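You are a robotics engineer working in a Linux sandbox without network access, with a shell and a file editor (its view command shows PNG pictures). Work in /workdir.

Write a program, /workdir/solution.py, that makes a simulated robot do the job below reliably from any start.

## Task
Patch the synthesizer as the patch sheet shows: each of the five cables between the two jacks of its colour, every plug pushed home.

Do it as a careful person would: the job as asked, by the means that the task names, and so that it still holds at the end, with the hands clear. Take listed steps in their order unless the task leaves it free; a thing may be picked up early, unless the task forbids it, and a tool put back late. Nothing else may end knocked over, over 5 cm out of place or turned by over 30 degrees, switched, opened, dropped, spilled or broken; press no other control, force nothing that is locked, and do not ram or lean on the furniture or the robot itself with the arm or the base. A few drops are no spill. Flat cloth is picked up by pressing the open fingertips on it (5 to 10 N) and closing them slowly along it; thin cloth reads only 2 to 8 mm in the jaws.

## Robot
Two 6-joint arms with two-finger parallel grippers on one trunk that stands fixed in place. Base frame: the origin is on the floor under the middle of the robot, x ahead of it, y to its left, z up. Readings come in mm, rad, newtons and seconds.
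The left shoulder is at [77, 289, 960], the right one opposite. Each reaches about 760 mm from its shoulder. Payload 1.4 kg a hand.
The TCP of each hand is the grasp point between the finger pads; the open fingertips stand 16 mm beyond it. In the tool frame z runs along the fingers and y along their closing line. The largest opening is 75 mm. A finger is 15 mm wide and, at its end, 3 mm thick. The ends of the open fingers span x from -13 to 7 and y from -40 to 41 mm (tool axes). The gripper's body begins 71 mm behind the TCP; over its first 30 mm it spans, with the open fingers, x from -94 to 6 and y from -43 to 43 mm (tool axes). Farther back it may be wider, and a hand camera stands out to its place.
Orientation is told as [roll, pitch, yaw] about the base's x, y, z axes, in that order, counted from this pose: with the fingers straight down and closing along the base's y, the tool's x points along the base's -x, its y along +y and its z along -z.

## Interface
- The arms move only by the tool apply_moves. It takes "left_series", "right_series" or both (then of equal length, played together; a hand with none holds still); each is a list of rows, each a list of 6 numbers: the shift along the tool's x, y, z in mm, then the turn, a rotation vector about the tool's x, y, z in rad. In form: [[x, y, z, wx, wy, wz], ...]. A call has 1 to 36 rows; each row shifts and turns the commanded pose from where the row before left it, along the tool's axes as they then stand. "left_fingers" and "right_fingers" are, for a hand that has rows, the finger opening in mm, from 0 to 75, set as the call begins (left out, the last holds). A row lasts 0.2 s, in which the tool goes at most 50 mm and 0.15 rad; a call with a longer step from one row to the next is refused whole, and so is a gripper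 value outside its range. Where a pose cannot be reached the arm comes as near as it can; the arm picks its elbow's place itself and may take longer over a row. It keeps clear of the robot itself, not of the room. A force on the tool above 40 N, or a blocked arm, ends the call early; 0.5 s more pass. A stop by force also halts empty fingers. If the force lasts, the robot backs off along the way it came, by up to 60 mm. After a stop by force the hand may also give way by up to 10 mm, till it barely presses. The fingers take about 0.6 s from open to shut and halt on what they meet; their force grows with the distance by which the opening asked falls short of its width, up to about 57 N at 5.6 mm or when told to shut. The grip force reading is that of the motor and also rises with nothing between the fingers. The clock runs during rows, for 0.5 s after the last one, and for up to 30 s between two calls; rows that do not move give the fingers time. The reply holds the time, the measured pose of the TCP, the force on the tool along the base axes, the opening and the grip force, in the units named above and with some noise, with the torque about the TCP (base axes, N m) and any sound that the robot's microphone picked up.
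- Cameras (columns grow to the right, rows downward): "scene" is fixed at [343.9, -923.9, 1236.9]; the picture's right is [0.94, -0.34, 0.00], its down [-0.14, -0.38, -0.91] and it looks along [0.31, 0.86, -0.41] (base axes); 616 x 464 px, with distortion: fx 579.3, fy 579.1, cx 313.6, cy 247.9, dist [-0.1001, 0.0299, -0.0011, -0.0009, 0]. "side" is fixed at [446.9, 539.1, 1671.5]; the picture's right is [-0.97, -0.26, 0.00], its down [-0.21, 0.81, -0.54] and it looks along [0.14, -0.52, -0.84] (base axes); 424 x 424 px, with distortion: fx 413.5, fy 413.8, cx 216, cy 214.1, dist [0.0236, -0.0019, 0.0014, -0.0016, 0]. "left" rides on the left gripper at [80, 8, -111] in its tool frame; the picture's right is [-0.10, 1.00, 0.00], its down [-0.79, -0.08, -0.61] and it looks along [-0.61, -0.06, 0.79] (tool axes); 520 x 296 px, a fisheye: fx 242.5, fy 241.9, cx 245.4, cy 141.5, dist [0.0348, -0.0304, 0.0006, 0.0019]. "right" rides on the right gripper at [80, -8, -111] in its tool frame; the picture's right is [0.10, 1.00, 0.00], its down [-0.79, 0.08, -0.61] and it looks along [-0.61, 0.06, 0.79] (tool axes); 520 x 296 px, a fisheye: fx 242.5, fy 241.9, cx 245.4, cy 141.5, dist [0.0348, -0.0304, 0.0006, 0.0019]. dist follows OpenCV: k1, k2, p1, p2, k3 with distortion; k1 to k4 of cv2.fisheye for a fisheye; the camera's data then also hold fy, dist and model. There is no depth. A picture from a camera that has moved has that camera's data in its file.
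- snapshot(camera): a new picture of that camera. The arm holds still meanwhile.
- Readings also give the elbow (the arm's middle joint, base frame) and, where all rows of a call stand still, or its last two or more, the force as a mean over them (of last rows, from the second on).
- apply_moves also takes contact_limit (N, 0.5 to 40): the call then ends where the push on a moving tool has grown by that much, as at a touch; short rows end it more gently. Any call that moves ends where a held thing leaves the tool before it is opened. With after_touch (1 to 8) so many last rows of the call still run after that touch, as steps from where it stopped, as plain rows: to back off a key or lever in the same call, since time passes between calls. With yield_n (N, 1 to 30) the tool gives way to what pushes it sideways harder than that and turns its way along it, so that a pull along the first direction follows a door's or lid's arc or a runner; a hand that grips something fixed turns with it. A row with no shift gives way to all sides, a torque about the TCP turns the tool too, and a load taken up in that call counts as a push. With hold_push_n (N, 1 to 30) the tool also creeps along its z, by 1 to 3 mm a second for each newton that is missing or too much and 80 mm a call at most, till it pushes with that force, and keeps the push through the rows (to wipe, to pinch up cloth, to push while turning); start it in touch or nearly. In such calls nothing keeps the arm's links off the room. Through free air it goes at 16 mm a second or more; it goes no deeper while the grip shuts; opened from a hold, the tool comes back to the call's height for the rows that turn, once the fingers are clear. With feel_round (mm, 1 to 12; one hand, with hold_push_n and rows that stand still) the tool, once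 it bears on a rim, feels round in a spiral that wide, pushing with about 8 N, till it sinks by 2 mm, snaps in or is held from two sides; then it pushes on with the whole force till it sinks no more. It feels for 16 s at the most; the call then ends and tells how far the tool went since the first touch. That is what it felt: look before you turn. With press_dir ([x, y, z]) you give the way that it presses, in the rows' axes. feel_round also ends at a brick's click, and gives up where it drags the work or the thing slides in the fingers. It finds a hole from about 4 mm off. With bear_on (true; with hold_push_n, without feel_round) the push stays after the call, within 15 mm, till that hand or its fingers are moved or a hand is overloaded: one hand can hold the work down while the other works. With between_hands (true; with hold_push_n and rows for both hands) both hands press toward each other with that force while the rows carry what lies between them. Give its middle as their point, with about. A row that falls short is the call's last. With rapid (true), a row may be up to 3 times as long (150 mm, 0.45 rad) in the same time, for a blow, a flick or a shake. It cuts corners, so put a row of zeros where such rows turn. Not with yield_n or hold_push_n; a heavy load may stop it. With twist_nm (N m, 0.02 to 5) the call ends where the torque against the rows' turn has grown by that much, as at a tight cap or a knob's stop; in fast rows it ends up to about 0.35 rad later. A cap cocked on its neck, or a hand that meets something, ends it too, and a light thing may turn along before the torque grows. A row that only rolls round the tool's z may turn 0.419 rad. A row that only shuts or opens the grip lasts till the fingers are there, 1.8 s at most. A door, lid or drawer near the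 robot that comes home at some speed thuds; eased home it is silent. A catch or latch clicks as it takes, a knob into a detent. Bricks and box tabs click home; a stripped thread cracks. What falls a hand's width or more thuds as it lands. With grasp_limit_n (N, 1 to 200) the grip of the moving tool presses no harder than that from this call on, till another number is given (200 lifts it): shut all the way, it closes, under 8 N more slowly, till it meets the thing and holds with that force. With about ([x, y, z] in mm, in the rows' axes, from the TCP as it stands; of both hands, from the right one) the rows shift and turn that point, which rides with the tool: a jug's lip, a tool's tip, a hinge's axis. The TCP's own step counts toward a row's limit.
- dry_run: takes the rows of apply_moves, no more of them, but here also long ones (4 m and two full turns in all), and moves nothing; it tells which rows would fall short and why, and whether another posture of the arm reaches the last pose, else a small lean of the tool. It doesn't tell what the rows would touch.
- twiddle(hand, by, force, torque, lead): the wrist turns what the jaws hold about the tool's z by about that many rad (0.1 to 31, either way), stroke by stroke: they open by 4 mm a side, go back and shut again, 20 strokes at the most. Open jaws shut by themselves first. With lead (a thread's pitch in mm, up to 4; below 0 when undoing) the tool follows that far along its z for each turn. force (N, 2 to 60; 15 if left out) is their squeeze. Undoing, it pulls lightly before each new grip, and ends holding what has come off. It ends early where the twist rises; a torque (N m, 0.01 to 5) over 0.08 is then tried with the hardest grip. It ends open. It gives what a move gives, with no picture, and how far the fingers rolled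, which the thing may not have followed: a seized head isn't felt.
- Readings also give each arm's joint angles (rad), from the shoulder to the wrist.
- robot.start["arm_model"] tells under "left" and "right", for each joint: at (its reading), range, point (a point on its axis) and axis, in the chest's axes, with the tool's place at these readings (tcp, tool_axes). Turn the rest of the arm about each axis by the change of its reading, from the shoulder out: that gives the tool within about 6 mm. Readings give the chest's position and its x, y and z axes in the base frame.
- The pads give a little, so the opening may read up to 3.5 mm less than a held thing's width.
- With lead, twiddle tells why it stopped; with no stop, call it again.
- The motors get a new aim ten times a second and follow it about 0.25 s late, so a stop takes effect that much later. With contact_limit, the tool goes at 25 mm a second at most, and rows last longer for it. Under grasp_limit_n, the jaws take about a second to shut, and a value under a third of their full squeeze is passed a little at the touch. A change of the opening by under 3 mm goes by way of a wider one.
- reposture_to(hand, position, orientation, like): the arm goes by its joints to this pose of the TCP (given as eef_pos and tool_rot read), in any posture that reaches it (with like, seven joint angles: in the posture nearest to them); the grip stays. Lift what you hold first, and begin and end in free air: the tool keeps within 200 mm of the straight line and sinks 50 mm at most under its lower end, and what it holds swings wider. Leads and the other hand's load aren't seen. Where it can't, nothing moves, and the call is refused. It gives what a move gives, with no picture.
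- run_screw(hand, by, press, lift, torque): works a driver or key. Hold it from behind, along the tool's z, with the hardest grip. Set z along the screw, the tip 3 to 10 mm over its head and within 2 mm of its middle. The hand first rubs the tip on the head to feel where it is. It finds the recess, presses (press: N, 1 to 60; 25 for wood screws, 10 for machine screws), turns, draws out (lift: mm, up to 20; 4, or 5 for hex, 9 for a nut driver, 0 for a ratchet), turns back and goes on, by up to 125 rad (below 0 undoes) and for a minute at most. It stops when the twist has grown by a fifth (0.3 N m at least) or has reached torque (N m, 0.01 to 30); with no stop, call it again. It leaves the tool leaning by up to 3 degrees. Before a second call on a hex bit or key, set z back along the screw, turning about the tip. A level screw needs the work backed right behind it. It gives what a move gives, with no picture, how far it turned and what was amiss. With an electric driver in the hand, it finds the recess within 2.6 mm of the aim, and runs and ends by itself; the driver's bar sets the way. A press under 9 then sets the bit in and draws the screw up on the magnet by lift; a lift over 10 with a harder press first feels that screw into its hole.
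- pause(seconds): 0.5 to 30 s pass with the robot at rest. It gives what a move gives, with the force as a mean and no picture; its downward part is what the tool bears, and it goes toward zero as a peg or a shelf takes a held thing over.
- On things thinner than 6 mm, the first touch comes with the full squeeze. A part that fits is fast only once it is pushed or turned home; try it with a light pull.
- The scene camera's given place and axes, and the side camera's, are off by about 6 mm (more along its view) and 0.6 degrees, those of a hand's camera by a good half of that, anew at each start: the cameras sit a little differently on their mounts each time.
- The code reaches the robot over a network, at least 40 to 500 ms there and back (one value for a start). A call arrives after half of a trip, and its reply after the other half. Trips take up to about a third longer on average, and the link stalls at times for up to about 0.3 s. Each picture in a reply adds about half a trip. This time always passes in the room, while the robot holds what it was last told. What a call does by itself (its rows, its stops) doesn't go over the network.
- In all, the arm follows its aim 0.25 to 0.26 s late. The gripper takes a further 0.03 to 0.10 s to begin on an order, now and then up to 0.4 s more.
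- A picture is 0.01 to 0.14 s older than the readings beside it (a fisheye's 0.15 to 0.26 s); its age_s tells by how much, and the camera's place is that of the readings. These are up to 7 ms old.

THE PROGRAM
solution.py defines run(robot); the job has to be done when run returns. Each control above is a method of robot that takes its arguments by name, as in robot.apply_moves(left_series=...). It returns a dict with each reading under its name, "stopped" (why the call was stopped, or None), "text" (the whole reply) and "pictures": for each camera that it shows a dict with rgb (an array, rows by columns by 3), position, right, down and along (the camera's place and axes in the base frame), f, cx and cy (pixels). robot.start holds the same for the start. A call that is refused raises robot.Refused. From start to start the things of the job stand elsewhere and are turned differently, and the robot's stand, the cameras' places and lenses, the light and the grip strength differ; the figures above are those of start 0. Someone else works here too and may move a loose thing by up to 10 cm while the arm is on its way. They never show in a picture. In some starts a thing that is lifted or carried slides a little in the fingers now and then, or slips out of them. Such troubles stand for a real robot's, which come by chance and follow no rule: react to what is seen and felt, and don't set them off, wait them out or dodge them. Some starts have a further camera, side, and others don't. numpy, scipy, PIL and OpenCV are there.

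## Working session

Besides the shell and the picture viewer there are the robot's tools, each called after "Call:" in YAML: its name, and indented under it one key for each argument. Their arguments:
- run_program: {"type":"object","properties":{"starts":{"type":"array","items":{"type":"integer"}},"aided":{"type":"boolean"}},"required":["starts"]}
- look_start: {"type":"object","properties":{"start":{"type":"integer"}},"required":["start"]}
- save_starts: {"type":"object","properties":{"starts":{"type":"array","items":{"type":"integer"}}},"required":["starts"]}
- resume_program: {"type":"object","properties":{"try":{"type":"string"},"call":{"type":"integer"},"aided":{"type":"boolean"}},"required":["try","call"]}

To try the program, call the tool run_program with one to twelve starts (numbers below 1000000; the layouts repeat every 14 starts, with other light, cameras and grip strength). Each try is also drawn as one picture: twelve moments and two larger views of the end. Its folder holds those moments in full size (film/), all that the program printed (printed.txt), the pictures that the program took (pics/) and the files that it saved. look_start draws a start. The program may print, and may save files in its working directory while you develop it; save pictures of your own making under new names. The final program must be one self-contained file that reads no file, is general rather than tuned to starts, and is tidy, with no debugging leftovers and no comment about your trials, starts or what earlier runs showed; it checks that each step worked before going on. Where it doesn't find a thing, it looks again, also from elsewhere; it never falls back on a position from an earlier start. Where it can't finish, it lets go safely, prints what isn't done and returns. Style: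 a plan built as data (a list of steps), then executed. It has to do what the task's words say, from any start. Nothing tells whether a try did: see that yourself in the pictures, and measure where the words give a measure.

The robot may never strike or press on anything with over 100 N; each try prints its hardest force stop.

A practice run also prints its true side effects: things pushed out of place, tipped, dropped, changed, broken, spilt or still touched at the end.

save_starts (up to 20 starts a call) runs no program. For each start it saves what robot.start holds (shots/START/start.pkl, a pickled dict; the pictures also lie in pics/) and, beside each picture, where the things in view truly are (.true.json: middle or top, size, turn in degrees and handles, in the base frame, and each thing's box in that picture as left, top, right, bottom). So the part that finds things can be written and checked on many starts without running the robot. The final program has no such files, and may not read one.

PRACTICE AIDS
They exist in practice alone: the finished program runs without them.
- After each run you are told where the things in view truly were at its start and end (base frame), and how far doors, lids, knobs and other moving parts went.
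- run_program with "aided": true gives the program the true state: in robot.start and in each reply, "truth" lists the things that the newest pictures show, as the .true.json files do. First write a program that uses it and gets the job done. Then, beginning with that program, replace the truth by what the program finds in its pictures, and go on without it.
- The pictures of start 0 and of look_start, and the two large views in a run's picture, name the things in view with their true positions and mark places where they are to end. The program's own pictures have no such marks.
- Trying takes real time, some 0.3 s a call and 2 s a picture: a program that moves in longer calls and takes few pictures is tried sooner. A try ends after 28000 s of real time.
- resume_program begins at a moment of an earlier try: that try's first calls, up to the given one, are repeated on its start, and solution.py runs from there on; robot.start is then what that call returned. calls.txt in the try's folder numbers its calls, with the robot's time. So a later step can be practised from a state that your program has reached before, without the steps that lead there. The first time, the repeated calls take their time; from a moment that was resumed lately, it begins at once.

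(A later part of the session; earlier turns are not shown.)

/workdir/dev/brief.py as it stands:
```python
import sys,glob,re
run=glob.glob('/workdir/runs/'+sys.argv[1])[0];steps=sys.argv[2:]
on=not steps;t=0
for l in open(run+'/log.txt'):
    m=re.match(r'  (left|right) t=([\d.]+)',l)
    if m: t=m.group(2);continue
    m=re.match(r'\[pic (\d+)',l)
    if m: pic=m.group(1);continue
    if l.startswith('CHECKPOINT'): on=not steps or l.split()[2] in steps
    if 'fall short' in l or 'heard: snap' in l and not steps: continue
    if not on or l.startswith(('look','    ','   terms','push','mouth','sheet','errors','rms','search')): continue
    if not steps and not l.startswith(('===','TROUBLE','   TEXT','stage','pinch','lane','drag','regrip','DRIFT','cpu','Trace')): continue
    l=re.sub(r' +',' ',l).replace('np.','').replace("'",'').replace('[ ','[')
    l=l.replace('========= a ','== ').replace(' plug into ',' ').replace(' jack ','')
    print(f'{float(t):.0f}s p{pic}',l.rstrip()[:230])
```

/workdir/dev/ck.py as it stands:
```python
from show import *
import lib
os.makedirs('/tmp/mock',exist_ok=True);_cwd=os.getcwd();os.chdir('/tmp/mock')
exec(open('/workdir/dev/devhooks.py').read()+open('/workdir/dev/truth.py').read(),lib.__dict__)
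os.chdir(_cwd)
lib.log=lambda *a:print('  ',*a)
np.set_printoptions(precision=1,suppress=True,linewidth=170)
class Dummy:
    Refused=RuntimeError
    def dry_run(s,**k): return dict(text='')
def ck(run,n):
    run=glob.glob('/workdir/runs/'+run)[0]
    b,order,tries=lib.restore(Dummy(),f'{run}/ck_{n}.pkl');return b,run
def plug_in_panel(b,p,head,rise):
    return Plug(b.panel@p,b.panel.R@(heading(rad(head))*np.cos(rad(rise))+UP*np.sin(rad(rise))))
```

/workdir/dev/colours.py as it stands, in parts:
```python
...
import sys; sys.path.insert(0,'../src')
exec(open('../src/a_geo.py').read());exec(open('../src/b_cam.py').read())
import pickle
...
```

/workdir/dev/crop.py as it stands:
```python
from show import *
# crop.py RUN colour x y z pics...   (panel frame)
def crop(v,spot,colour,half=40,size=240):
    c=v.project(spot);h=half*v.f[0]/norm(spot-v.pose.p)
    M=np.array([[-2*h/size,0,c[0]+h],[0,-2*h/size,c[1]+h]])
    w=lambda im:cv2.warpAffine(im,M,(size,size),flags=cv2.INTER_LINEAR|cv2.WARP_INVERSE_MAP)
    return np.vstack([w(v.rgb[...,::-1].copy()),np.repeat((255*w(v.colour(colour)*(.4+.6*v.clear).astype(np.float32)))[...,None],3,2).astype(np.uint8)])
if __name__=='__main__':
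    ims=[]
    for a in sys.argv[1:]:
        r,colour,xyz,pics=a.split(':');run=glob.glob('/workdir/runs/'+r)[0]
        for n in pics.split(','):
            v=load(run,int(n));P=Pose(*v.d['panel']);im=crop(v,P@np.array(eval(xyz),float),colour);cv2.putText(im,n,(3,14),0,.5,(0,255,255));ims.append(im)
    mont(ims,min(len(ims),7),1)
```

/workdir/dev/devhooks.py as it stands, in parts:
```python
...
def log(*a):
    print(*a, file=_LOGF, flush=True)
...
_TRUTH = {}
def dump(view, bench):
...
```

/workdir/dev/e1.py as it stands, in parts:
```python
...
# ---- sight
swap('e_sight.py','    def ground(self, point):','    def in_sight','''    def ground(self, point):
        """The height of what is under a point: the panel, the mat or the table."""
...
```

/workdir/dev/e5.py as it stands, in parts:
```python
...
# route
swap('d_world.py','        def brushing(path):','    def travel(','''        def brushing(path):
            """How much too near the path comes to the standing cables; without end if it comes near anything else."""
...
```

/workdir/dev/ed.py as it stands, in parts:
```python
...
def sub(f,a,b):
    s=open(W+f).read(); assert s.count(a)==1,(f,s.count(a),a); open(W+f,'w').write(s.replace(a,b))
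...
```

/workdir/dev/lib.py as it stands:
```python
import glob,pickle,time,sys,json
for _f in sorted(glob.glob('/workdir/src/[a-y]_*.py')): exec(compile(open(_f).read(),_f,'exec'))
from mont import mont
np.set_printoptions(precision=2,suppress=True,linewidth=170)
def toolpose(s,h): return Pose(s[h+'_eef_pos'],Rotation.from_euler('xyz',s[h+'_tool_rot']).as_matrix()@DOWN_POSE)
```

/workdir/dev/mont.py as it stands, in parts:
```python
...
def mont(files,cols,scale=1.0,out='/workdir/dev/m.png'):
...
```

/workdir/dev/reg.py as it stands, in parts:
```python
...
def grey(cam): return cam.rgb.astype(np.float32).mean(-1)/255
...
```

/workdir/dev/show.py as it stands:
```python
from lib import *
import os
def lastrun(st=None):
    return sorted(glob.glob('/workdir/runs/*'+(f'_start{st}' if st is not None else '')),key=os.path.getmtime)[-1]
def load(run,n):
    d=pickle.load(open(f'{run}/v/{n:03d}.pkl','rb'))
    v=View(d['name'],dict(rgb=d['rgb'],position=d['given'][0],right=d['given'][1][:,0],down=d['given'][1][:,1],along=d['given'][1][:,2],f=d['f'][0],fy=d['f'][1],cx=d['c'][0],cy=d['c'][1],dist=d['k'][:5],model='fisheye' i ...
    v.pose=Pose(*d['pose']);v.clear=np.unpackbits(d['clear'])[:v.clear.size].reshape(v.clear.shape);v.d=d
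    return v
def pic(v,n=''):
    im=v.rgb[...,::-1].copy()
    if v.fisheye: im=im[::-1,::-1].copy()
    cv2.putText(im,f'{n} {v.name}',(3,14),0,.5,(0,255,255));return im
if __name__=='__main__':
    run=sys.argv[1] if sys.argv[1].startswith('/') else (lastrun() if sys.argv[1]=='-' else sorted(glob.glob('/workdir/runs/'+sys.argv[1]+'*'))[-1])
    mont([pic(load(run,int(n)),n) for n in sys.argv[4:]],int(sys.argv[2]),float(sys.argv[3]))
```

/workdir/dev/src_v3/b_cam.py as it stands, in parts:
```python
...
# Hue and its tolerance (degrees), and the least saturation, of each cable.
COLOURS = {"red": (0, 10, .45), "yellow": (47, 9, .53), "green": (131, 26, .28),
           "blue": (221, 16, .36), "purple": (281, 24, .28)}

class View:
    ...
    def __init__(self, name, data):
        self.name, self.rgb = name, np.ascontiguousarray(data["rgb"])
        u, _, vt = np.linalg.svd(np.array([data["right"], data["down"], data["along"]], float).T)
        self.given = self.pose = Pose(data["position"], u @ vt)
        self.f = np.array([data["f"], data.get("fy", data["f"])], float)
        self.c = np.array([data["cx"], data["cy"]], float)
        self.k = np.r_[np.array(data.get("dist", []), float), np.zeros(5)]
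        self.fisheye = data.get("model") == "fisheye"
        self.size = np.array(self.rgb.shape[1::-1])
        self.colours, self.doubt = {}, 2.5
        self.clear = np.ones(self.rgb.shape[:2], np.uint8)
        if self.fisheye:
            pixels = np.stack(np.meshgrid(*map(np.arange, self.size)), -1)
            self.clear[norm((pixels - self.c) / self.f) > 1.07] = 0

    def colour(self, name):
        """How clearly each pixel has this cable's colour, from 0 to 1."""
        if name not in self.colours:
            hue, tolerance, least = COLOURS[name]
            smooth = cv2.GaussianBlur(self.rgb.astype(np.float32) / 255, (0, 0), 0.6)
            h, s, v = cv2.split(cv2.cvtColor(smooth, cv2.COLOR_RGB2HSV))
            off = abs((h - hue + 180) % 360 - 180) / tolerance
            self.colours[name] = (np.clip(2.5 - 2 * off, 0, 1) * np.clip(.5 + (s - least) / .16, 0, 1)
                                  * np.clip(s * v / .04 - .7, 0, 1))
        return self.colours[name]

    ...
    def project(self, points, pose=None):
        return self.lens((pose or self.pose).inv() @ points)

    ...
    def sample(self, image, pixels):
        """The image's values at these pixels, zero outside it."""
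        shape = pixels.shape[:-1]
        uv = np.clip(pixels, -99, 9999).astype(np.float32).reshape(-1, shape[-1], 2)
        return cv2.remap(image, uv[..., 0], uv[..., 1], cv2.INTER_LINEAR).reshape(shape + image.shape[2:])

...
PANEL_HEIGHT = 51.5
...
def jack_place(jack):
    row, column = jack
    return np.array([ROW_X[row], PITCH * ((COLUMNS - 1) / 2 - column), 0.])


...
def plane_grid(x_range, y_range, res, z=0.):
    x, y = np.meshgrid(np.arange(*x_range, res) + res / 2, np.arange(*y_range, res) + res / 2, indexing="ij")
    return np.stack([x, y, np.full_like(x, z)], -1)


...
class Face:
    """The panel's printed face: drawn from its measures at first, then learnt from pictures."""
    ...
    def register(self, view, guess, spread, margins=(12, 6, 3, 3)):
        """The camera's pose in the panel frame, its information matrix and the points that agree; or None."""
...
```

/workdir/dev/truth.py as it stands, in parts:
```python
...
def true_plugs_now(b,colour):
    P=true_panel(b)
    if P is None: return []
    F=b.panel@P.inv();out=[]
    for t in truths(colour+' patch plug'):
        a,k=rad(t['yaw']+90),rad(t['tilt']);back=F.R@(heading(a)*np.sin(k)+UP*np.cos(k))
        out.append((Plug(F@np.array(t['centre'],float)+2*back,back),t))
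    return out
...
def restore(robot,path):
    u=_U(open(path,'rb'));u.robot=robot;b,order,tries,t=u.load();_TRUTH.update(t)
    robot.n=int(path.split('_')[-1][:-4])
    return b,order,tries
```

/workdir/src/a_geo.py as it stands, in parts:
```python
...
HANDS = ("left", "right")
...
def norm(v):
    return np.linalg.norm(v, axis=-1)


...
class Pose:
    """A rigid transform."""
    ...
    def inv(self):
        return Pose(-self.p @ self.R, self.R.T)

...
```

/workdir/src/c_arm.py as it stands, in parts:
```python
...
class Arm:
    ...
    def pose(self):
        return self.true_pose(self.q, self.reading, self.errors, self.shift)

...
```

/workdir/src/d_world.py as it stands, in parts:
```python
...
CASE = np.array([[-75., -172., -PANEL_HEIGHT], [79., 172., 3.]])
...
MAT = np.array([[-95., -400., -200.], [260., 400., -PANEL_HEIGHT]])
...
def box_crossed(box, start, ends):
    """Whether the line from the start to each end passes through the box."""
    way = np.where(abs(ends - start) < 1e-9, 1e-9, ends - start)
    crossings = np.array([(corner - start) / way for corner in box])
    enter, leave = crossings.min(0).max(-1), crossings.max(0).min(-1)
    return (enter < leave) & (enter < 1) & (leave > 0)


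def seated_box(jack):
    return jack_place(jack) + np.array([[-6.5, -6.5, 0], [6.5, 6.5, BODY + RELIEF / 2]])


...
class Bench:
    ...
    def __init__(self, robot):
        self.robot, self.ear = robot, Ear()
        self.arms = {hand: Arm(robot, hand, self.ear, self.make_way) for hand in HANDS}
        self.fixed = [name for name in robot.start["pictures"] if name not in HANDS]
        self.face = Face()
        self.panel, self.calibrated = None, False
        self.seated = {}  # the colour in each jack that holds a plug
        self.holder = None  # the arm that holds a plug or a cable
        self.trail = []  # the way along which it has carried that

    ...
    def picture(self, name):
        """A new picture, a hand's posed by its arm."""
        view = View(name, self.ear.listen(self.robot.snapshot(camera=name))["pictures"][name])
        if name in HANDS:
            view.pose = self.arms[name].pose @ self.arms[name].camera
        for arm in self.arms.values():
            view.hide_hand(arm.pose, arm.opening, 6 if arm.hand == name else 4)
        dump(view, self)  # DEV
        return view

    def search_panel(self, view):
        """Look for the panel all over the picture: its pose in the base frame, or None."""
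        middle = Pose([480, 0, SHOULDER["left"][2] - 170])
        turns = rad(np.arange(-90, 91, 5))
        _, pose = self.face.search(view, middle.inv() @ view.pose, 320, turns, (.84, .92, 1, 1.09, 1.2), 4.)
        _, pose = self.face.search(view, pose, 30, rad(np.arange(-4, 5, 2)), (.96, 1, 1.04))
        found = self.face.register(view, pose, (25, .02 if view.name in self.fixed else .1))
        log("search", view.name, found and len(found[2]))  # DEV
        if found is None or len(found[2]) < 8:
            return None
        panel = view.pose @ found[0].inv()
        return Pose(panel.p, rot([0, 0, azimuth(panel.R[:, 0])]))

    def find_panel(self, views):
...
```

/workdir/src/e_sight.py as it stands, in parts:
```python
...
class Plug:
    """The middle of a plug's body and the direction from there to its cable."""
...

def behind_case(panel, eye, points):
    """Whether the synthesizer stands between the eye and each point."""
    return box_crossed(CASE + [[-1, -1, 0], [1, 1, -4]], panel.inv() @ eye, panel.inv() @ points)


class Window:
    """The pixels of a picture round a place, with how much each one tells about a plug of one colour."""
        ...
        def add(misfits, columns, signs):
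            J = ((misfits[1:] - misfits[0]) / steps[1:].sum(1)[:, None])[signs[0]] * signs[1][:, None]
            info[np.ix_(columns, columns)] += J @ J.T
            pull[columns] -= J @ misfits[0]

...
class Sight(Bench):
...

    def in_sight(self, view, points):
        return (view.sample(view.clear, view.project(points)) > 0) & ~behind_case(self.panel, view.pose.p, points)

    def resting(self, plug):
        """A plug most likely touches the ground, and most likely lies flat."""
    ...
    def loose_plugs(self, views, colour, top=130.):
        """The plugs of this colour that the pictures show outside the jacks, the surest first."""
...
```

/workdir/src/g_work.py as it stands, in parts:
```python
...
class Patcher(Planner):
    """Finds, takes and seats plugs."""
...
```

```bash
cd /workdir/dev && cp -r ../src src_v4 && cat > e6.py <<'EOF'
from ed import *
sub('b_cam.py','''COLOURS = {"red": (0, 10, .45), "yellow": (47, 9, .53), "green": (131, 26, .28),
           "blue": (221, 16, .36), "purple": (281, 24, .28)}''','''COLOURS = {"red": (1, 9, .42), "yellow": (46, 9, .5), "green": (133, 22, .27),
           "blue": (221, 16, .33), "purple": (277, 24, .25)}''')
sub('b_cam.py','self.colours, self.doubt = {}, 2.5','self.colours, self.doubt, self.grey = {}, 2.5, np.ones(3)')
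sub('b_cam.py','cv2.GaussianBlur(self.rgb.astype(np.float32) / 255, (0, 0), 0.6)','cv2.GaussianBlur(np.float32(self.rgb / self.grey / 255), (0, 0), 0.6)')
sub('e_sight.py','''def behind_case(panel, eye, points):
    """Whether the synthesizer stands between the eye and each point."""
    return box_crossed(CASE + [[-1, -1, 0], [1, 1, -4]], panel.inv() @ eye, panel.inv() @ points)


''','')
sub('e_sight.py','''    def in_sight(self, view, points):
        return (view.sample(view.clear, view.project(points)) > 0) & ~behind_case(self.panel, view.pose.p, points)

''','')
sub('d_world.py','''def seated_box(jack):''','''def behind_case(panel, eye, points):
    """Whether the synthesizer stands between the eye and each point."""
    return box_crossed(CASE + [[-1, -1, 0], [1, 1, -4]], panel.inv() @ eye, panel.inv() @ points)


def seated_box(jack):''')
sub('d_world.py','''        self.face = Face()
''','''        self.face = Face()
        self.greys = {name: [] for name in robot.start["pictures"]}  # the mat's colour in each camera's pictures
''')
sub('d_world.py','''        dump(view, self)  # DEV
        return view
''','''        dump(view, self)  # DEV
        if self.panel:
            self.balance(view)
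        return view

    def in_sight(self, view, points):
        return (view.sample(view.clear, view.project(points)) > 0) & ~behind_case(self.panel, view.pose.p, points)

    def balance(self, view):
        """Take the camera's colour cast out of a picture: the mat is grey."""
        points, greys = self.panel @ plane_grid(*MAT.T[:2], 10, -PANEL_HEIGHT), self.greys[view.name]
        rgb = view.sample(view.rgb, view.project(points))[self.in_sight(view, points)] + 1.
        if len(rgb) > 150:
            greys.append(np.median(rgb / rgb[:, 1:2], 0))
        view.grey = np.median(greys or [view.grey], 0)
''')
EOF
python e6.py && cat > mkset.py <<'EOF'
# builds /tmp/set.pkl: the locate calls of runs with registered, balanced views and the truth
from ck import *
import re
lib.log=lambda *a:None
out=[]
for run in sorted(glob.glob('/workdir/runs/'+sys.argv[1])):
    cks=sorted(glob.glob(run+'/ck_*.pkl'),key=lambda f:int(f.split('_')[-1][:-4]))
    b,_,_=lib.restore(Dummy(),cks[0]);b.greys={n:[] for n in HANDS}
    views={};cur=[];seen=set();P=None
    for l in open(run+'/log.txt'):
        m=re.match(r'\[pic (\d+) (\w+)',l)
        if m: pic=int(m.group(1))
        if l.startswith('panel') or l.startswith('====='): cur=[]
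        if l.startswith('look'):
            cur.append(pic)
            if pic<13:
                v=load(run,pic);b.balance(v)
        if l.startswith('LYING'):
            colour=l.split()[1];use=tuple(cur[-6:])
            if (colour,use) in seen or len([1 for c,u in seen if c==colour])>7: continue
            seen.add((colour,use));truth={}
            for n in use:
                if n not in views:
                    v=load(run,n);b.panel=Pose(*v.d['panel']);b.balance(v)
                    f=b.face.register(v,b.panel.inv()@v.pose,(3,.02))
                    if f: v.pose,v.doubt=b.panel@f[0],max(.6,12/(len(f[2])+3))
                    views[n]=v
                v=views[n];lib._TRUTH['last']=v.d['truth'];b.panel=Pose(*v.d['panel'])
                for p,t in lib.true_plugs_now(b,colour): truth[tuple(np.round(t['centre']))]=(p.middle,p.back)
            out.append(dict(run=run,colour=colour,pics=use,truth=list(truth.values()),seated=v.d['seated'],panel=v.d['panel'],
                 views=[((views[n].pose.p,views[n].pose.R),views[n].doubt,views[n].grey) for n in use]))
    print(run,len(out),flush=True)
pickle.dump(out,open(sys.argv[2],'wb'))
EOF
time python mkset.py '017*' /workdir/dev/set17.pkl
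```

```text
/workdir/runs/017_start14 16
/workdir/runs/017_start15 37
/workdir/runs/017_start17 55
/workdir/runs/017_start18 65
/workdir/runs/017_start19 94
/workdir/runs/017_start20 112
/workdir/runs/017_start21 131
/workdir/runs/017_start22 148
/workdir/runs/017_start23 167
/workdir/runs/017_start24 188
/workdir/runs/017_start25 207
/workdir/runs/017_start26 237
real	3m48.637s
user	3m37.524s
sys	0m4.096s
```

```bash
cd /workdir/dev && cat > evalset.py <<'EOF'
from ck import *
from multiprocessing import Pool
lib.log=lambda *a:None
S=pickle.load(open('/workdir/dev/set17.pkl','rb'))
def views_of(c):
    vs=[]
    for n,(pose,doubt,grey) in zip(c['pics'],c['views']):
        v=load(c['run'],n);v.pose,v.doubt,v.grey=Pose(*pose),doubt,grey;vs.append(v)
    return vs
def bench_of(c):
    b=Patcher.__new__(Patcher);b.panel=Pose(*c['panel']);b.seated=c['seated'];return b
def one(i):
    c=S[i];b=bench_of(c);vs=views_of(c);t=time.time()
    plugs=b.loose_plugs(vs,c['colour']);t=time.time()-t
    T=[Plug(m,k) for m,k in c['truth'] if all(norm(m-b.panel@(jack_place(j)+[0,0,12]))>12 for j in b.seated)]
    res=[]
    for p in T:
        nv=sum(bool(b.in_sight(v,p.middle[None])[0]) and norm(v.pose.p-p.middle)<420 for v in vs)
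        q=min(plugs,key=lambda q:norm(q.middle-p.middle),default=None)
        if q and norm(q.middle-p.middle)<16:
            plugs.remove(q);res.append(('hit',i,nv,q.evidence,(q.middle-p.middle)@b.panel.R,np.degrees(np.arccos(min(1,abs(q.back@p.back)))),np.degrees(np.arcsin(p.back[2])),np.degrees(np.arcsin(q.back[2])),q.back@p.back<0,b.panel.inv()@p.middle))
        elif nv>1: res.append(('miss',i,nv,b.panel.inv()@p.middle,np.degrees(np.arcsin(p.back[2]))))
    res+=[('false',i,q.evidence,b.panel.inv()@q.middle) for q in plugs]
    return res,t
if __name__=='__main__':
    idx=range(0,len(S),int(sys.argv[1]))
    with Pool(2) as P: R=P.map(one,idx)
    print('time',np.mean([t for _,t in R]));R=[r for rs,_ in R for r in rs]
    pickle.dump(R,open('/tmp/res.pkl','wb'))
    H=[r for r in R if r[0]=='hit' and r[2]>1]
    name=lambda i:f"{i} {S[i]['run'][-2:]} {S[i]['colour']} {S[i]['pics']}"
    print('hits',len(H),'ev<1.1',sum(r[3]<1.1 for r in H),'pos err pct',np.percentile([norm(r[4]) for r in H],[50,80,95]),'ang',np.percentile([r[5] for r in H],[50,80,90,95]),'ev/nv',np.percentile([r[3]/r[2] for r in H],[5,20,50]))
    for r in H:
        if r[5]>14 or norm(r[4])>7 or r[3]<1.1: print('bad',name(r[1]),'nv',r[2],f'ev {r[3]:.1f}',r[4],f'ang {r[5]:.0f} rise true {r[6]:.0f} seen {r[7]:.0f}',np.round(r[9]))
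    for r in R:
        if r[0]=='miss': print('miss',name(r[1]),r[2],np.round(r[3]),round(r[4]))
        if r[0]=='false' and r[2]>.9: print('false',name(r[1]),round(r[2],1),np.round(r[3]))
EOF
time python evalset.py 1
```

```text
time 0.6105456472952154
hits 269 ev<1.1 15 pos err pct [2.1 3.5 6.2] ang [ 1.7  4.4 11.5 21. ] ev/nv [0.4 0.8 0.9]
bad 10 14 purple (65, 66) nv 2 ev 1.8 [4.  0.8 0.8] ang 21 rise true -12 seen -9 [ -36. -327.  -44.]
bad 24 15 green (46, 47) nv 2 ev 1.9 [0.8 0.6 1.5] ang 14 rise true 18 seen 19 [ -33. -229.  -43.]
bad 26 15 purple (72, 73) nv 2 ev 1.8 [4.6 0.7 0.8] ang 21 rise true -11 seen -9 [ -39. -326.  -44.]
bad 47 17 purple (79, 80) nv 2 ev 1.8 [-6.  -0.9  6.7] ang 36 rise true 0 seen 26 [166. -76. -46.]
bad 49 17 purple (88, 89, 90) nv 3 ev 1.1 [-0.8  2.8  2.1] ang 17 rise true 0 seen 12 [174. -67. -46.]
bad 54 17 purple (124, 125) nv 2 ev 0.8 [-5.   0.7  0.9] ang 6 rise true 0 seen 3 [174. -67. -46.]
bad 74 19 green (23, 24, 25, 26, 27, 28) nv 2 ev 0.7 [ 1.1 -0.4 -0.2] ang 4 rise true 0 seen -0 [ -50. -218.  -46.]
bad 74 19 green (23, 24, 25, 26, 27, 28) nv 2 ev 1.2 [0.  1.3 1.2] ang 18 rise true 0 seen -13 [ -50. -262.  -46.]
bad 75 19 green (25, 26, 27, 28, 29, 30) nv 2 ev 0.7 [ 1.1 -0.4 -0.2] ang 4 rise true 0 seen -0 [ -50. -218.  -46.]
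bad 75 19 green (25, 26, 27, 28, 29, 30) nv 2 ev 1.2 [-1.   2.7  2. ] ang 21 rise true 0 seen -15 [ -50. -262.  -46.]
bad 78 19 blue (31, 32, 33, 34, 35, 36) nv 2 ev 0.8 [-0.6  1.6  1.6] ang 1 rise true 0 seen -1 [ -49. -313.  -46.]
bad 89 19 purple (53, 54, 55, 56, 57, 58) nv 2 ev 0.7 [-2.   1.2 -1.2] ang 2 rise true 0 seen -0 [166. -78. -46.]
bad 105 20 purple (82, 83, 84) nv 2 ev 1.8 [-4.2  6.6  3.2] ang 11 rise true -6 seen -3 [ -12. -327.  -45.]
bad 120 21 green (44, 45) nv 2 ev 1.9 [1.2 0.7 1.5] ang 14 rise true 20 seen 21 [ -25. -218.  -42.]
bad 126 21 purple (97, 98, 99) nv 3 ev 2.8 [ 0.5 -1.   1.8] ang 43 rise true 9 seen 9 [ -54. -263.  -44.]
bad 127 21 purple (107, 108, 109) nv 2 ev 1.8 [ 6.4 12.6  1.4] ang 2 rise true 0 seen 2 [ -53. -339.  -46.]
bad 131 22 red (13, 14, 15, 16, 17, 18) nv 2 ev 1.0 [-0.5 -0.4 -2.2] ang 3 rise true 0 seen 1 [-49. 357. -46.]
bad 136 22 green (19, 20) nv 2 ev 1.7 [ 1.4  1.1 -0.8] ang 14 rise true 0 seen -14 [ -51. -218.  -46.]
bad 137 22 blue (26, 27) nv 2 ev 1.8 [2.5 0.5 1.9] ang 15 rise true 0 seen -15 [ -51. -313.  -46.]
bad 141 22 purple (69, 70, 71) nv 3 ev 0.7 [ 4.7  0.4 -0.2] ang 3 rise true 0 seen 2 [ -33. -326.  -46.]
bad 142 22 purple (69, 70, 71, 72, 73, 74) nv 4 ev 0.6 [ 5.3  4.  -2.6] ang 12 rise true 5 seen 7 [-116. -322.  -49.]
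bad 158 23 purple (61, 62) nv 2 ev 1.7 [-6.3 -2.1  6. ] ang 36 rise true 0 seen 25 [165. -78. -46.]
bad 163 23 purple (84, 85, 86) nv 3 ev 2.7 [5.3 0.4 0.3] ang 22 rise true -12 seen -10 [ -63. -268.  -43.]
bad 164 23 purple (92, 93, 94) nv 3 ev 2.8 [5.5 0.  1.9] ang 38 rise true 18 seen 18 [ -73. -347.  -43.]
bad 169 24 green (13, 14, 15, 16, 17, 18) nv 2 ev 0.8 [-0.1  1.7 -0.2] ang 1 rise true 0 seen -1 [ -50. -263.  -46.]
bad 182 24 purple (91, 92, 93) nv 2 ev 0.8 [-2.7 -4.4  1.9] ang 79 rise true 20 seen 26 [12. 18. 10.]
bad 182 24 purple (91, 92, 93) nv 2 ev 1.4 [-4.2  4.7  2. ] ang 83 rise true 18 seen 21 [ -26. -301.  -43.]
bad 185 24 purple (109, 110) nv 2 ev 1.6 [-3.9  3.1  3.7] ang 21 rise true 0 seen 20 [ -30. -363.  -46.]
bad 195 25 blue (57, 58, 59) nv 3 ev 0.7 [-1.3 -7.7 -2.4] ang 29 rise true -17 seen 0 [ -63. -303.  -35.]
bad 197 25 blue (71, 72) nv 2 ev 1.6 [-1.6  6.8  3.3] ang 15 rise true 0 seen 15 [ -79. -318.  -46.]
bad 199 25 blue (84, 85) nv 2 ev 1.8 [-1.8  2.3  1. ] ang 24 rise true 13 seen 7 [   2. -246.  -43.]
bad 210 26 blue (13, 14, 15, 16, 17, 18) nv 2 ev 0.6 [1.  1.6 1.7] ang 2 rise true 0 seen 1 [ -52. -313.  -46.]
bad 213 26 yellow (23, 24, 25, 26) nv 4 ev 0.6 [ 4.6 -0.   0.8] ang 9 rise true 0 seen -9 [-51. 262. -46.]
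bad 213 26 yellow (23, 24, 25, 26) nv 4 ev 0.6 [5.6 1.3 2.1] ang 4 rise true 0 seen -4 [-51. 218. -46.]
bad 215 26 yellow (25, 26, 27, 28, 29, 30) nv 3 ev 1.1 [ 2.6 -1.8  0.1] ang 4 rise true 0 seen -4 [-51. 262. -46.]
bad 223 26 purple (74, 75, 76, 77, 78, 79) nv 2 ev 2.1 [-0.9  3.6  3.5] ang 25 rise true 57 seen 57 [ 90. -93. -30.]
bad 231 26 green (115, 116, 117, 118, 119, 120) nv 6 ev 2.9 [3.3 0.1 0.2] ang 78 rise true 17 seen 17 [-65. 253. -43.]
bad 236 26 blue (158, 159, 160) nv 3 ev 1.8 [ 3.5 -4.2  0.4] ang 81 rise true 0 seen 2 [ 14. -39.   6.]
false 16 15 red (13, 14, 15, 16, 17, 18) 2.0 [311. 183.  13.]
miss 17 15 yellow (13, 14, 15, 16, 17, 18) 2 [-51. 262. -46.] 0
false 17 15 yellow (13, 14, 15, 16, 17, 18) 1.9 [300. 179.   0.]
false 31 15 red (129, 130, 131) 1.0 [309. 181.  14.]
false 32 15 red (129, 130, 131, 132, 133, 134) 1.4 [308. 182.  15.]
false 36 15 red (165, 166, 167, 168, 169, 170) 1.4 [310. 180.  13.]
false 37 17 red (13, 14, 15, 16, 17, 18) 1.1 [319. 206.  16.]
miss 40 17 blue (13, 14, 15, 16, 17, 18) 2 [ -52. -312.  -46.] 0
false 40 17 blue (13, 14, 15, 16, 17, 18) 1.0 [300. 203. -29.]
miss 95 20 yellow (13, 14, 15, 16, 17, 18) 2 [-51. 262. -46.] 0
false 95 20 yellow (13, 14, 15, 16, 17, 18) 2.2 [314. 155.  -2.]
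miss 141 22 purple (69, 70, 71) 2 [-116. -322.  -49.] 5
miss 143 22 purple (81, 82, 83) 2 [-117. -285.  -53.] 8
miss 144 22 purple (81, 82, 83, 84, 85) 3 [-117. -285.  -53.] 8
miss 145 22 purple (82, 83, 84, 85, 86, 87) 4 [-117. -285.  -53.] 8
miss 146 22 purple (84, 85, 86, 87, 88, 89) 2 [-117. -285.  -53.] 8
miss 159 23 purple (64, 65, 66) 3 [187. -82. -46.] 0
miss 159 23 purple (64, 65, 66) 3 [209. -79. -46.] 0
miss 160 23 purple (70, 71, 72) 3 [187. -82. -46.] 0
miss 161 23 purple (70, 71, 72, 73, 74) 5 [187. -82. -46.] 0
miss 162 23 purple (72, 73, 74, 75, 76, 77) 2 [209. -79. -46.] 0
miss 195 25 blue (57, 58, 59) 3 [ -63. -319.  -46.] -2
miss 212 26 yellow (23, 24) 2 [-51. 262. -46.] 0
miss 212 26 yellow (23, 24) 2 [-51. 218. -46.] 0
miss 214 26 yellow (23, 24, 25, 26, 27, 28) 5 [-51. 262. -46.] 0
miss 214 26 yellow (23, 24, 25, 26, 27, 28) 5 [-51. 218. -46.] 0
miss 217 26 red (45, 46, 47) 3 [-52. 357. -46.] 0
miss 217 26 red (45, 46, 47) 3 [-52. 313. -46.] 0
miss 218 26 red (45, 46, 47, 48, 49) 5 [-52. 357. -46.] 0
miss 218 26 red (45, 46, 47, 48, 49) 5 [-52. 313. -46.] 0
miss 219 26 red (46, 47, 48, 49, 50, 51) 4 [-52. 357. -46.] 0
miss 219 26 red (46, 47, 48, 49, 50, 51) 5 [-52. 313. -46.] 0
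miss 220 26 red (49, 50, 51, 52, 53, 54) 2 [-52. 357. -46.] 0
miss 229 26 green (100, 101, 102) 3 [ 14. -14.  13.] 28
miss 230 26 green (115, 116, 117) 3 [-65. 253. -43.] 17
miss 230 26 green (115, 116, 117) 2 [  2. -15.  15.] 31
miss 231 26 green (115, 116, 117, 118, 119, 120) 4 [  2. -15.  15.] 31
miss 233 26 blue (134, 135, 136) 3 [30.  1. 10.] 13
miss 234 26 blue (147, 148) 2 [  5. -36.  21.] 60
miss 234 26 blue (147, 148) 2 [ 17. -43.   6.] 0
miss 235 26 blue (147, 148, 149, 150) 4 [ 17. -43.   6.] 0
real	1m17.794s
user	2m24.497s
sys	0m5.091s
```

```bash
cd /workdir/dev && cat > case.py <<'EOF'
from evalset import *
from crop import crop
from offline import draw
lib.log=lambda *a:print(*a)
ims=[]
for a in sys.argv[1:]:
    i,k=map(int,a.split(':'));c=S[i];b=bench_of(c);vs=views_of(c);print('case',i,c['colour'],[round(v.doubt,1) for v in vs]);plugs=b.loose_plugs(vs,c['colour'])
    m=c['truth'][k][0]
    for n,v in zip(c['pics'],vs):
        if v.sample(v.clear*0+1,v.project(m[None]))[0] and norm(v.pose.p-m)<420:
            im=crop(v,m,c['colour'],size=200);cv2.putText(im,f'{i} p{n} {v.name[0]}',(3,14),0,.5,(0,255,255));cv2.circle(im,(100,100),2,(255,255,255));ims.append(im)
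mont(ims,min(len(ims),8),1)
EOF
python case.py 159:0 212:0 217:0 54:0 74:0 143:0 17:0 | cut -c1-120
```

```text
case 159 purple [0.6, 0.6, 2.5]
    purple at [169.2 -90.1 -26.7] heading 106 rise 1 evidence 0.63
    purple at [307.9  59.3   7.9] heading -139 rise 23 evidence 0.42
    purple at [ 103.2 -137.7   48.1] heading 169 rise 32 evidence -1.37
case 212 yellow [0.6, 0.6]
    yellow at [-41.5 222.3 -34.6] heading 37 rise -25 evidence -0.41
case 217 red [0.6, 0.6, 0.6]
    red at [303.8 205.8  42.2] heading -38 rise -0 evidence 0.28
case 54 purple [0.6, 0.6]
    purple at [211.1 -64.8 -44.2] heading 97 rise 5 evidence 0.93
    purple at [168.8 -66.4 -44.6] heading 94 rise 3 evidence 0.83
    purple at [287.9 216.4 -45.8] heading -134 rise 24 evidence -0.30
    purple at [287.7 216.3 -46. ] heading -122 rise 24 evidence 0.11
case 74 green [0.6, 0.6, 0.6, 0.6, 0.6, 0.6]
    green at [ -49.5 -260.9  -44.3] heading -12 rise -13 evidence 1.21
    green at [ -48.7 -218.5  -45.7] heading 5 rise -0 evidence 0.69
case 143 purple [0.6, 0.6, 0.6]
    purple at [  7.7  48.5 -40.5] heading -90 rise -29 evidence -0.62
    purple at [  8.4  34.8 -35.4] heading -96 rise -26 evidence -0.61
    purple at [ 54.4 -97.2 -24.7] heading -120 rise -1 evidence -0.51
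    purple at [-77.4 236.6 -38.2] heading -29 rise -55 evidence -0.20
    purple at [-33.6 156.9 -48. ] heading -67 rise -30 evidence 0.01
case 17 yellow [0.6, 0.6, 0.6, 0.6, 0.6, 0.6]
    yellow at [299.7 179.    0.1] heading -143 rise 21 evidence 1.90
    yellow at [-49.3 218.3 -45.3] heading 1 rise 1 evidence 1.71
    yellow at [-49.2 261.6 -46.8] heading 0 rise 1 evidence 1.68
```

View /workdir/dev/m.png

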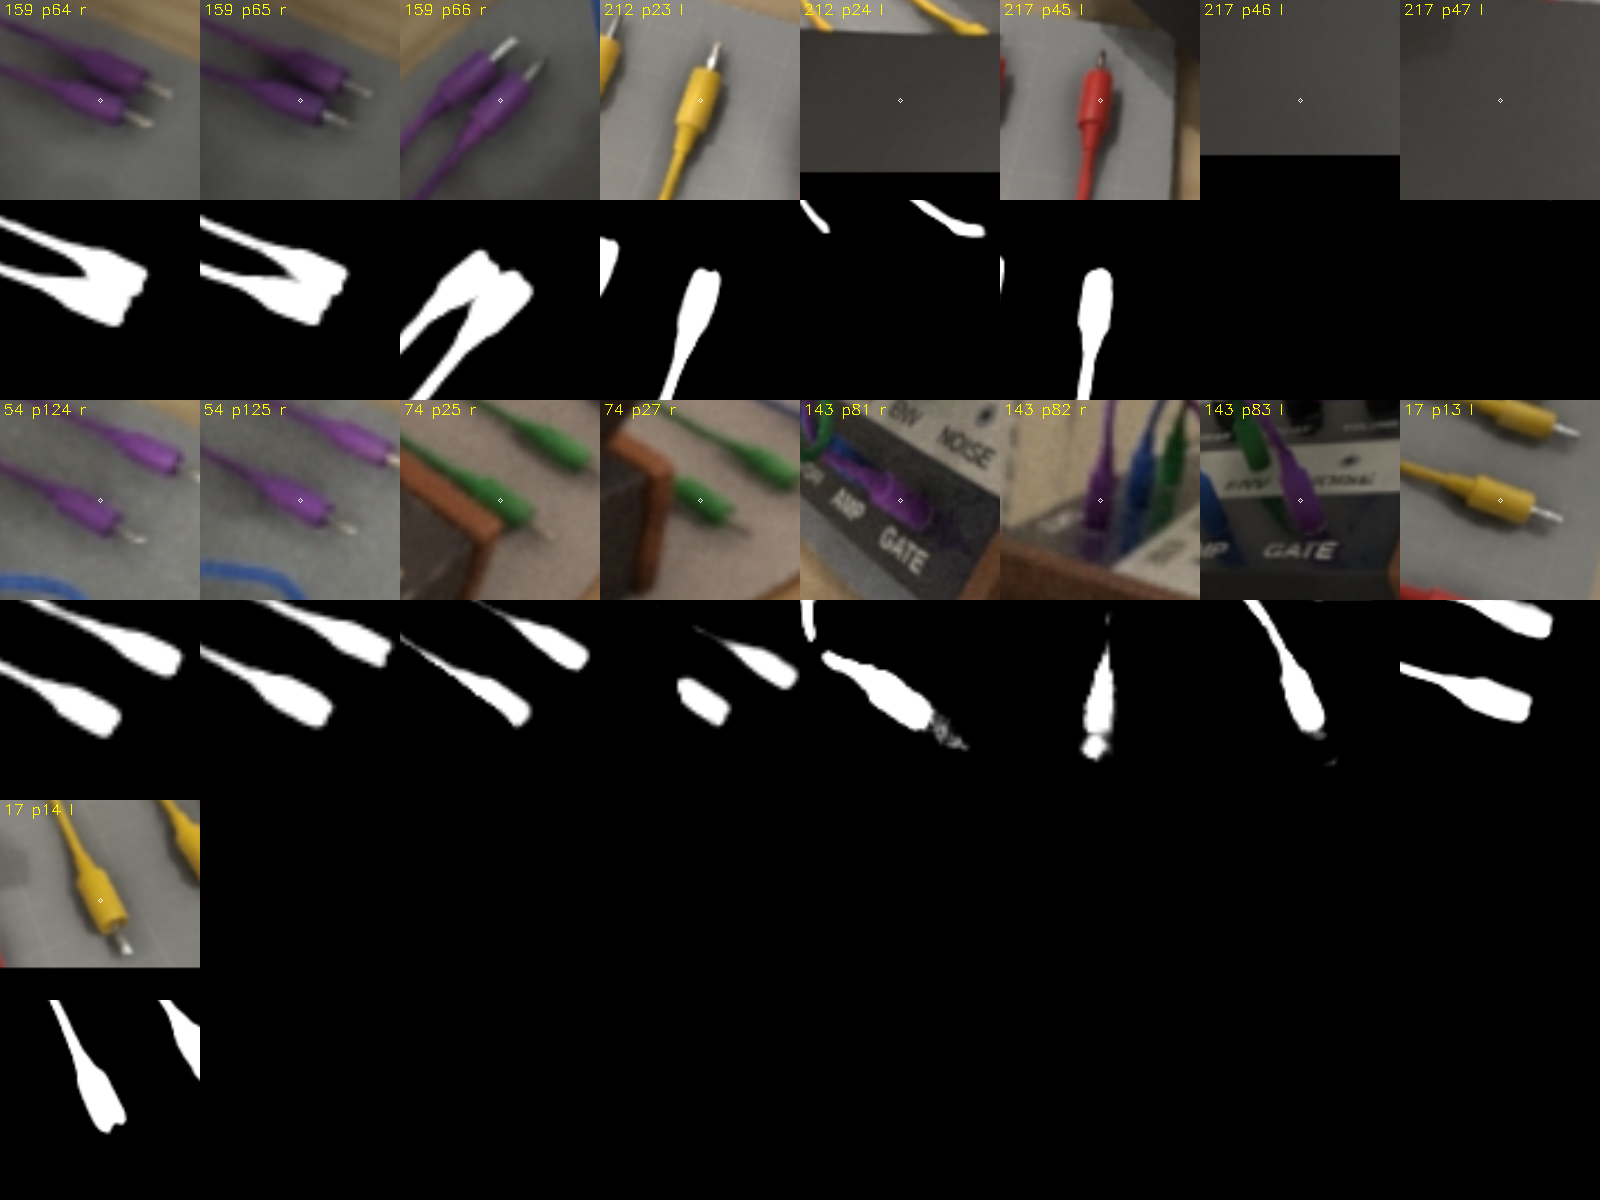

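```bash
cd /workdir/dev && python brief.py 017_start15 9 10 | cut -c1-210 | head -60; python show.py 017_start15 4 .75 130 144 147 151 152 155 160 163
```

```text
1210s p128 CHECKPOINT 741 9
1210s p128 == red OUT2
1240s p131 LYING red [] TRUE [[-51. 357. -45.5] head -0 rise 0, [-51. 313. -45.5] head -0 rise 0]
1264s p134 LYING red [[-50.1 312.9 -45.7] head -1 rise -2 ev 1.8, [309.2 180.8 14.2] head -42 rise -13 ev 1.5] TRUE [[-51. 357. -45.5] head -0 rise 0, [-51. 313. -45.5] head -0 rise 0]
1264s p134 grasp left lean 80 roll 0 skew 12 bite 6.0 direct True cost 3.2 room 36.2 open 30.0 deeper 0.1 clutter 0/99
1282s p136 trace 44 (float64(179.6373307367121), array([128. , 336. , -49.5]))
1282s p136 pinch left at [121.8 317.7 -51.5] tilt 32 yaw 42 cost 2.0 room 36
1282s p136 lane cost 7.3 at [-55. 260. -45.5] heading -0 yaw -73
1282s p136 stage cost 7.2 at [-35. 320. -45.5] heading -0 rise 0 roll 0
1296s p136 set down off by [-5.7 -1.6 -4.9 -0.3 1.3 0. ]
1306s p140 holds 0.24533196
1313s p142 holds 0.26499677
1328s p145 CHECKPOINT 791 10
1328s p145 == red OUT2
1343s p148 LYING red [[-44.5 322.3 -45.6] head -10 rise 1 ev 2.5] TRUE [[-115. 280.4 -48.4] head 168 rise 4, [-50. 323.3 -45.5] head 171 rise 0]
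1343s p148 grasp left lean 75 roll 0 skew 0 bite 6.0 direct True cost 2.1 room 34.8 open 28.0 deeper 0.3 clutter 0/36
1350s p149 refit by [-2.3 0.8 0.7] turn 0 evidence 0.94 [1. 1. 0. 1.]
1354s p149 set down off by [4. 0.1 -2.9 -0.2 -0.9 0.1]
1358s p150  INHAND tip [-12.9 0.5 6. ] model [30. 0. 17.7] lean -101.7 ERR [43.8 -6.7 3.6]
1358s p150 brushing route 11
1375s p151 hold [35.5 -0.2 18.1] was [30. 0. 17.7] lean 81.7 side -0.8 [True_] from [-108.5 -200.7 140.3]
1375s p151  INHAND tip [33.4 0. 23.6] model [35.5 -0.2 18.1] lean 69.0 ERR [5.9 0.2 0.6]
1384s p152 hold [35.4 -0.2 18.1] was [35.5 -0.2 18.1] lean 81.8 side -0.7 [True_, True_] from [-245.8 -36.2 116.2]
1384s p152  INHAND tip [33.4 0. 23.6] model [35.4 -0.2 18.1] lean 69.0 ERR [5.9 0.2 0.5]
1390s p153 hold [35.5 0.3 17.9] was [35.4 -0.2 18.1] lean 82.7 side -1.0 [True_, True_] from [-245.3 -36.1 116.4]
1390s p153  INHAND tip [34.1 0.9 19.7] model [35.5 0.3 17.9] lean 80.7 ERR [2. 0.5 1. ]
1395s p153 enter tip [1.4 1.4 -3.1] [-4.3 1.9 6.8]
1406s p154 hold [36.2 1.2 17.5] was [35.5 0.3 17.9] lean 83.1 side -1.5 [True_] from [-106.7 -199.3 140.9]
1406s p154  INHAND tip [35. 0.4 18.4] model [36.2 1.2 17.5] lean 81.3 ERR [1. -0.8 1.1]
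1414s p155 hold [35.4 -0.6 18.5] was [36.2 1.2 17.5] lean 78.6 side -1.8 [True_, True_] from [-252.3 -69.4 119.8]
1414s p155  INHAND tip [34. 0.4 18.3] model [35.4 -0.6 18.5] lean 81.3 ERR [-0.1 1. 1.4]
1422s p156 hold [35.3 0.5 18.6] was [35.4 -0.6 18.5] lean 79.1 side -2.1 [True_, True_] from [-251.8 -69.5 119.8]
1422s p156  INHAND tip [33.4 1.6 21. ] model [35.3 0.5 18.6] lean 75.4 ERR [2.7 1.2 1.4]
1429s p157 hold [35.6 0.8 17.5] was [35.3 0.5 18.6] lean 81.8 side -2.4 [True_, True_] from [-251.7 -69.6 119.8]
1429s p157  INHAND tip [33.6 1.8 20.2] model [35.6 0.8 17.5] lean 76.9 ERR [3. 1.1 1.4]
1438s p158 hold [35.4 0.2 17. ] was [35.6 0.8 17.5] lean 82.6 side -2.5 [True_, True_] from [-251.5 -69.4 119.8]
1438s p158  INHAND tip [33.9 1.4 19.2] model [35.4 0.2 17. ] lean 79.8 ERR [2.4 1.3 1.1]
1442s p158 enter tip [0.7 1. -3. ] [-5.2 1.3 7.3]
1452s p159 hold [36.1 1.2 18.9] was [35.4 0.2 17. ] lean 78.7 side -3.2 [True_] from [-106. -199.7 138.9]
1452s p159  INHAND tip [35. 1.3 18.2] model [36.1 1.2 18.9] lean 80.2 ERR [-0.6 0.1 1.2]
1460s p160 hold [35.8 1.8 19.7] was [36.1 1.2 18.9] lean 76.5 side -4.7 [True_, True_] from [-250.6 -66.5 118. ]
1460s p160  INHAND tip [35. 1.3 18.2] model [35.8 1.8 19.7] lean 80.2 ERR [-1.4 -0.5 0.9]
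1469s p161 hold [35.6 2.4 19.7] was [35.8 1.8 19.7] lean 76.6 side -4.9 [True_, True_] from [-250.1 -66.4 118.1]
1469s p161  INHAND tip [32.8 1.7 22.7] model [35.6 2.4 19.7] lean 70.6 ERR [3.5 -0.5 2. ]
1476s p162 hold [35.9 2.8 19.9] was [35.6 2.4 19.7] lean 76.6 side -5.3 [True_, True_] from [-250. -66.3 118.1]
1476s p162  INHAND tip [32.7 2.1 22.7] model [35.9 2.8 19.9] lean 70.6 ERR [3.4 -0.4 2.5]
1480s p162 enter tip [1.1 0.8 -6.1] [1.1 1. 1.2]
1501s p162 regrip [0.4 -1.4 -1.1]
1501s p162  TEXT [heard: snap]
```

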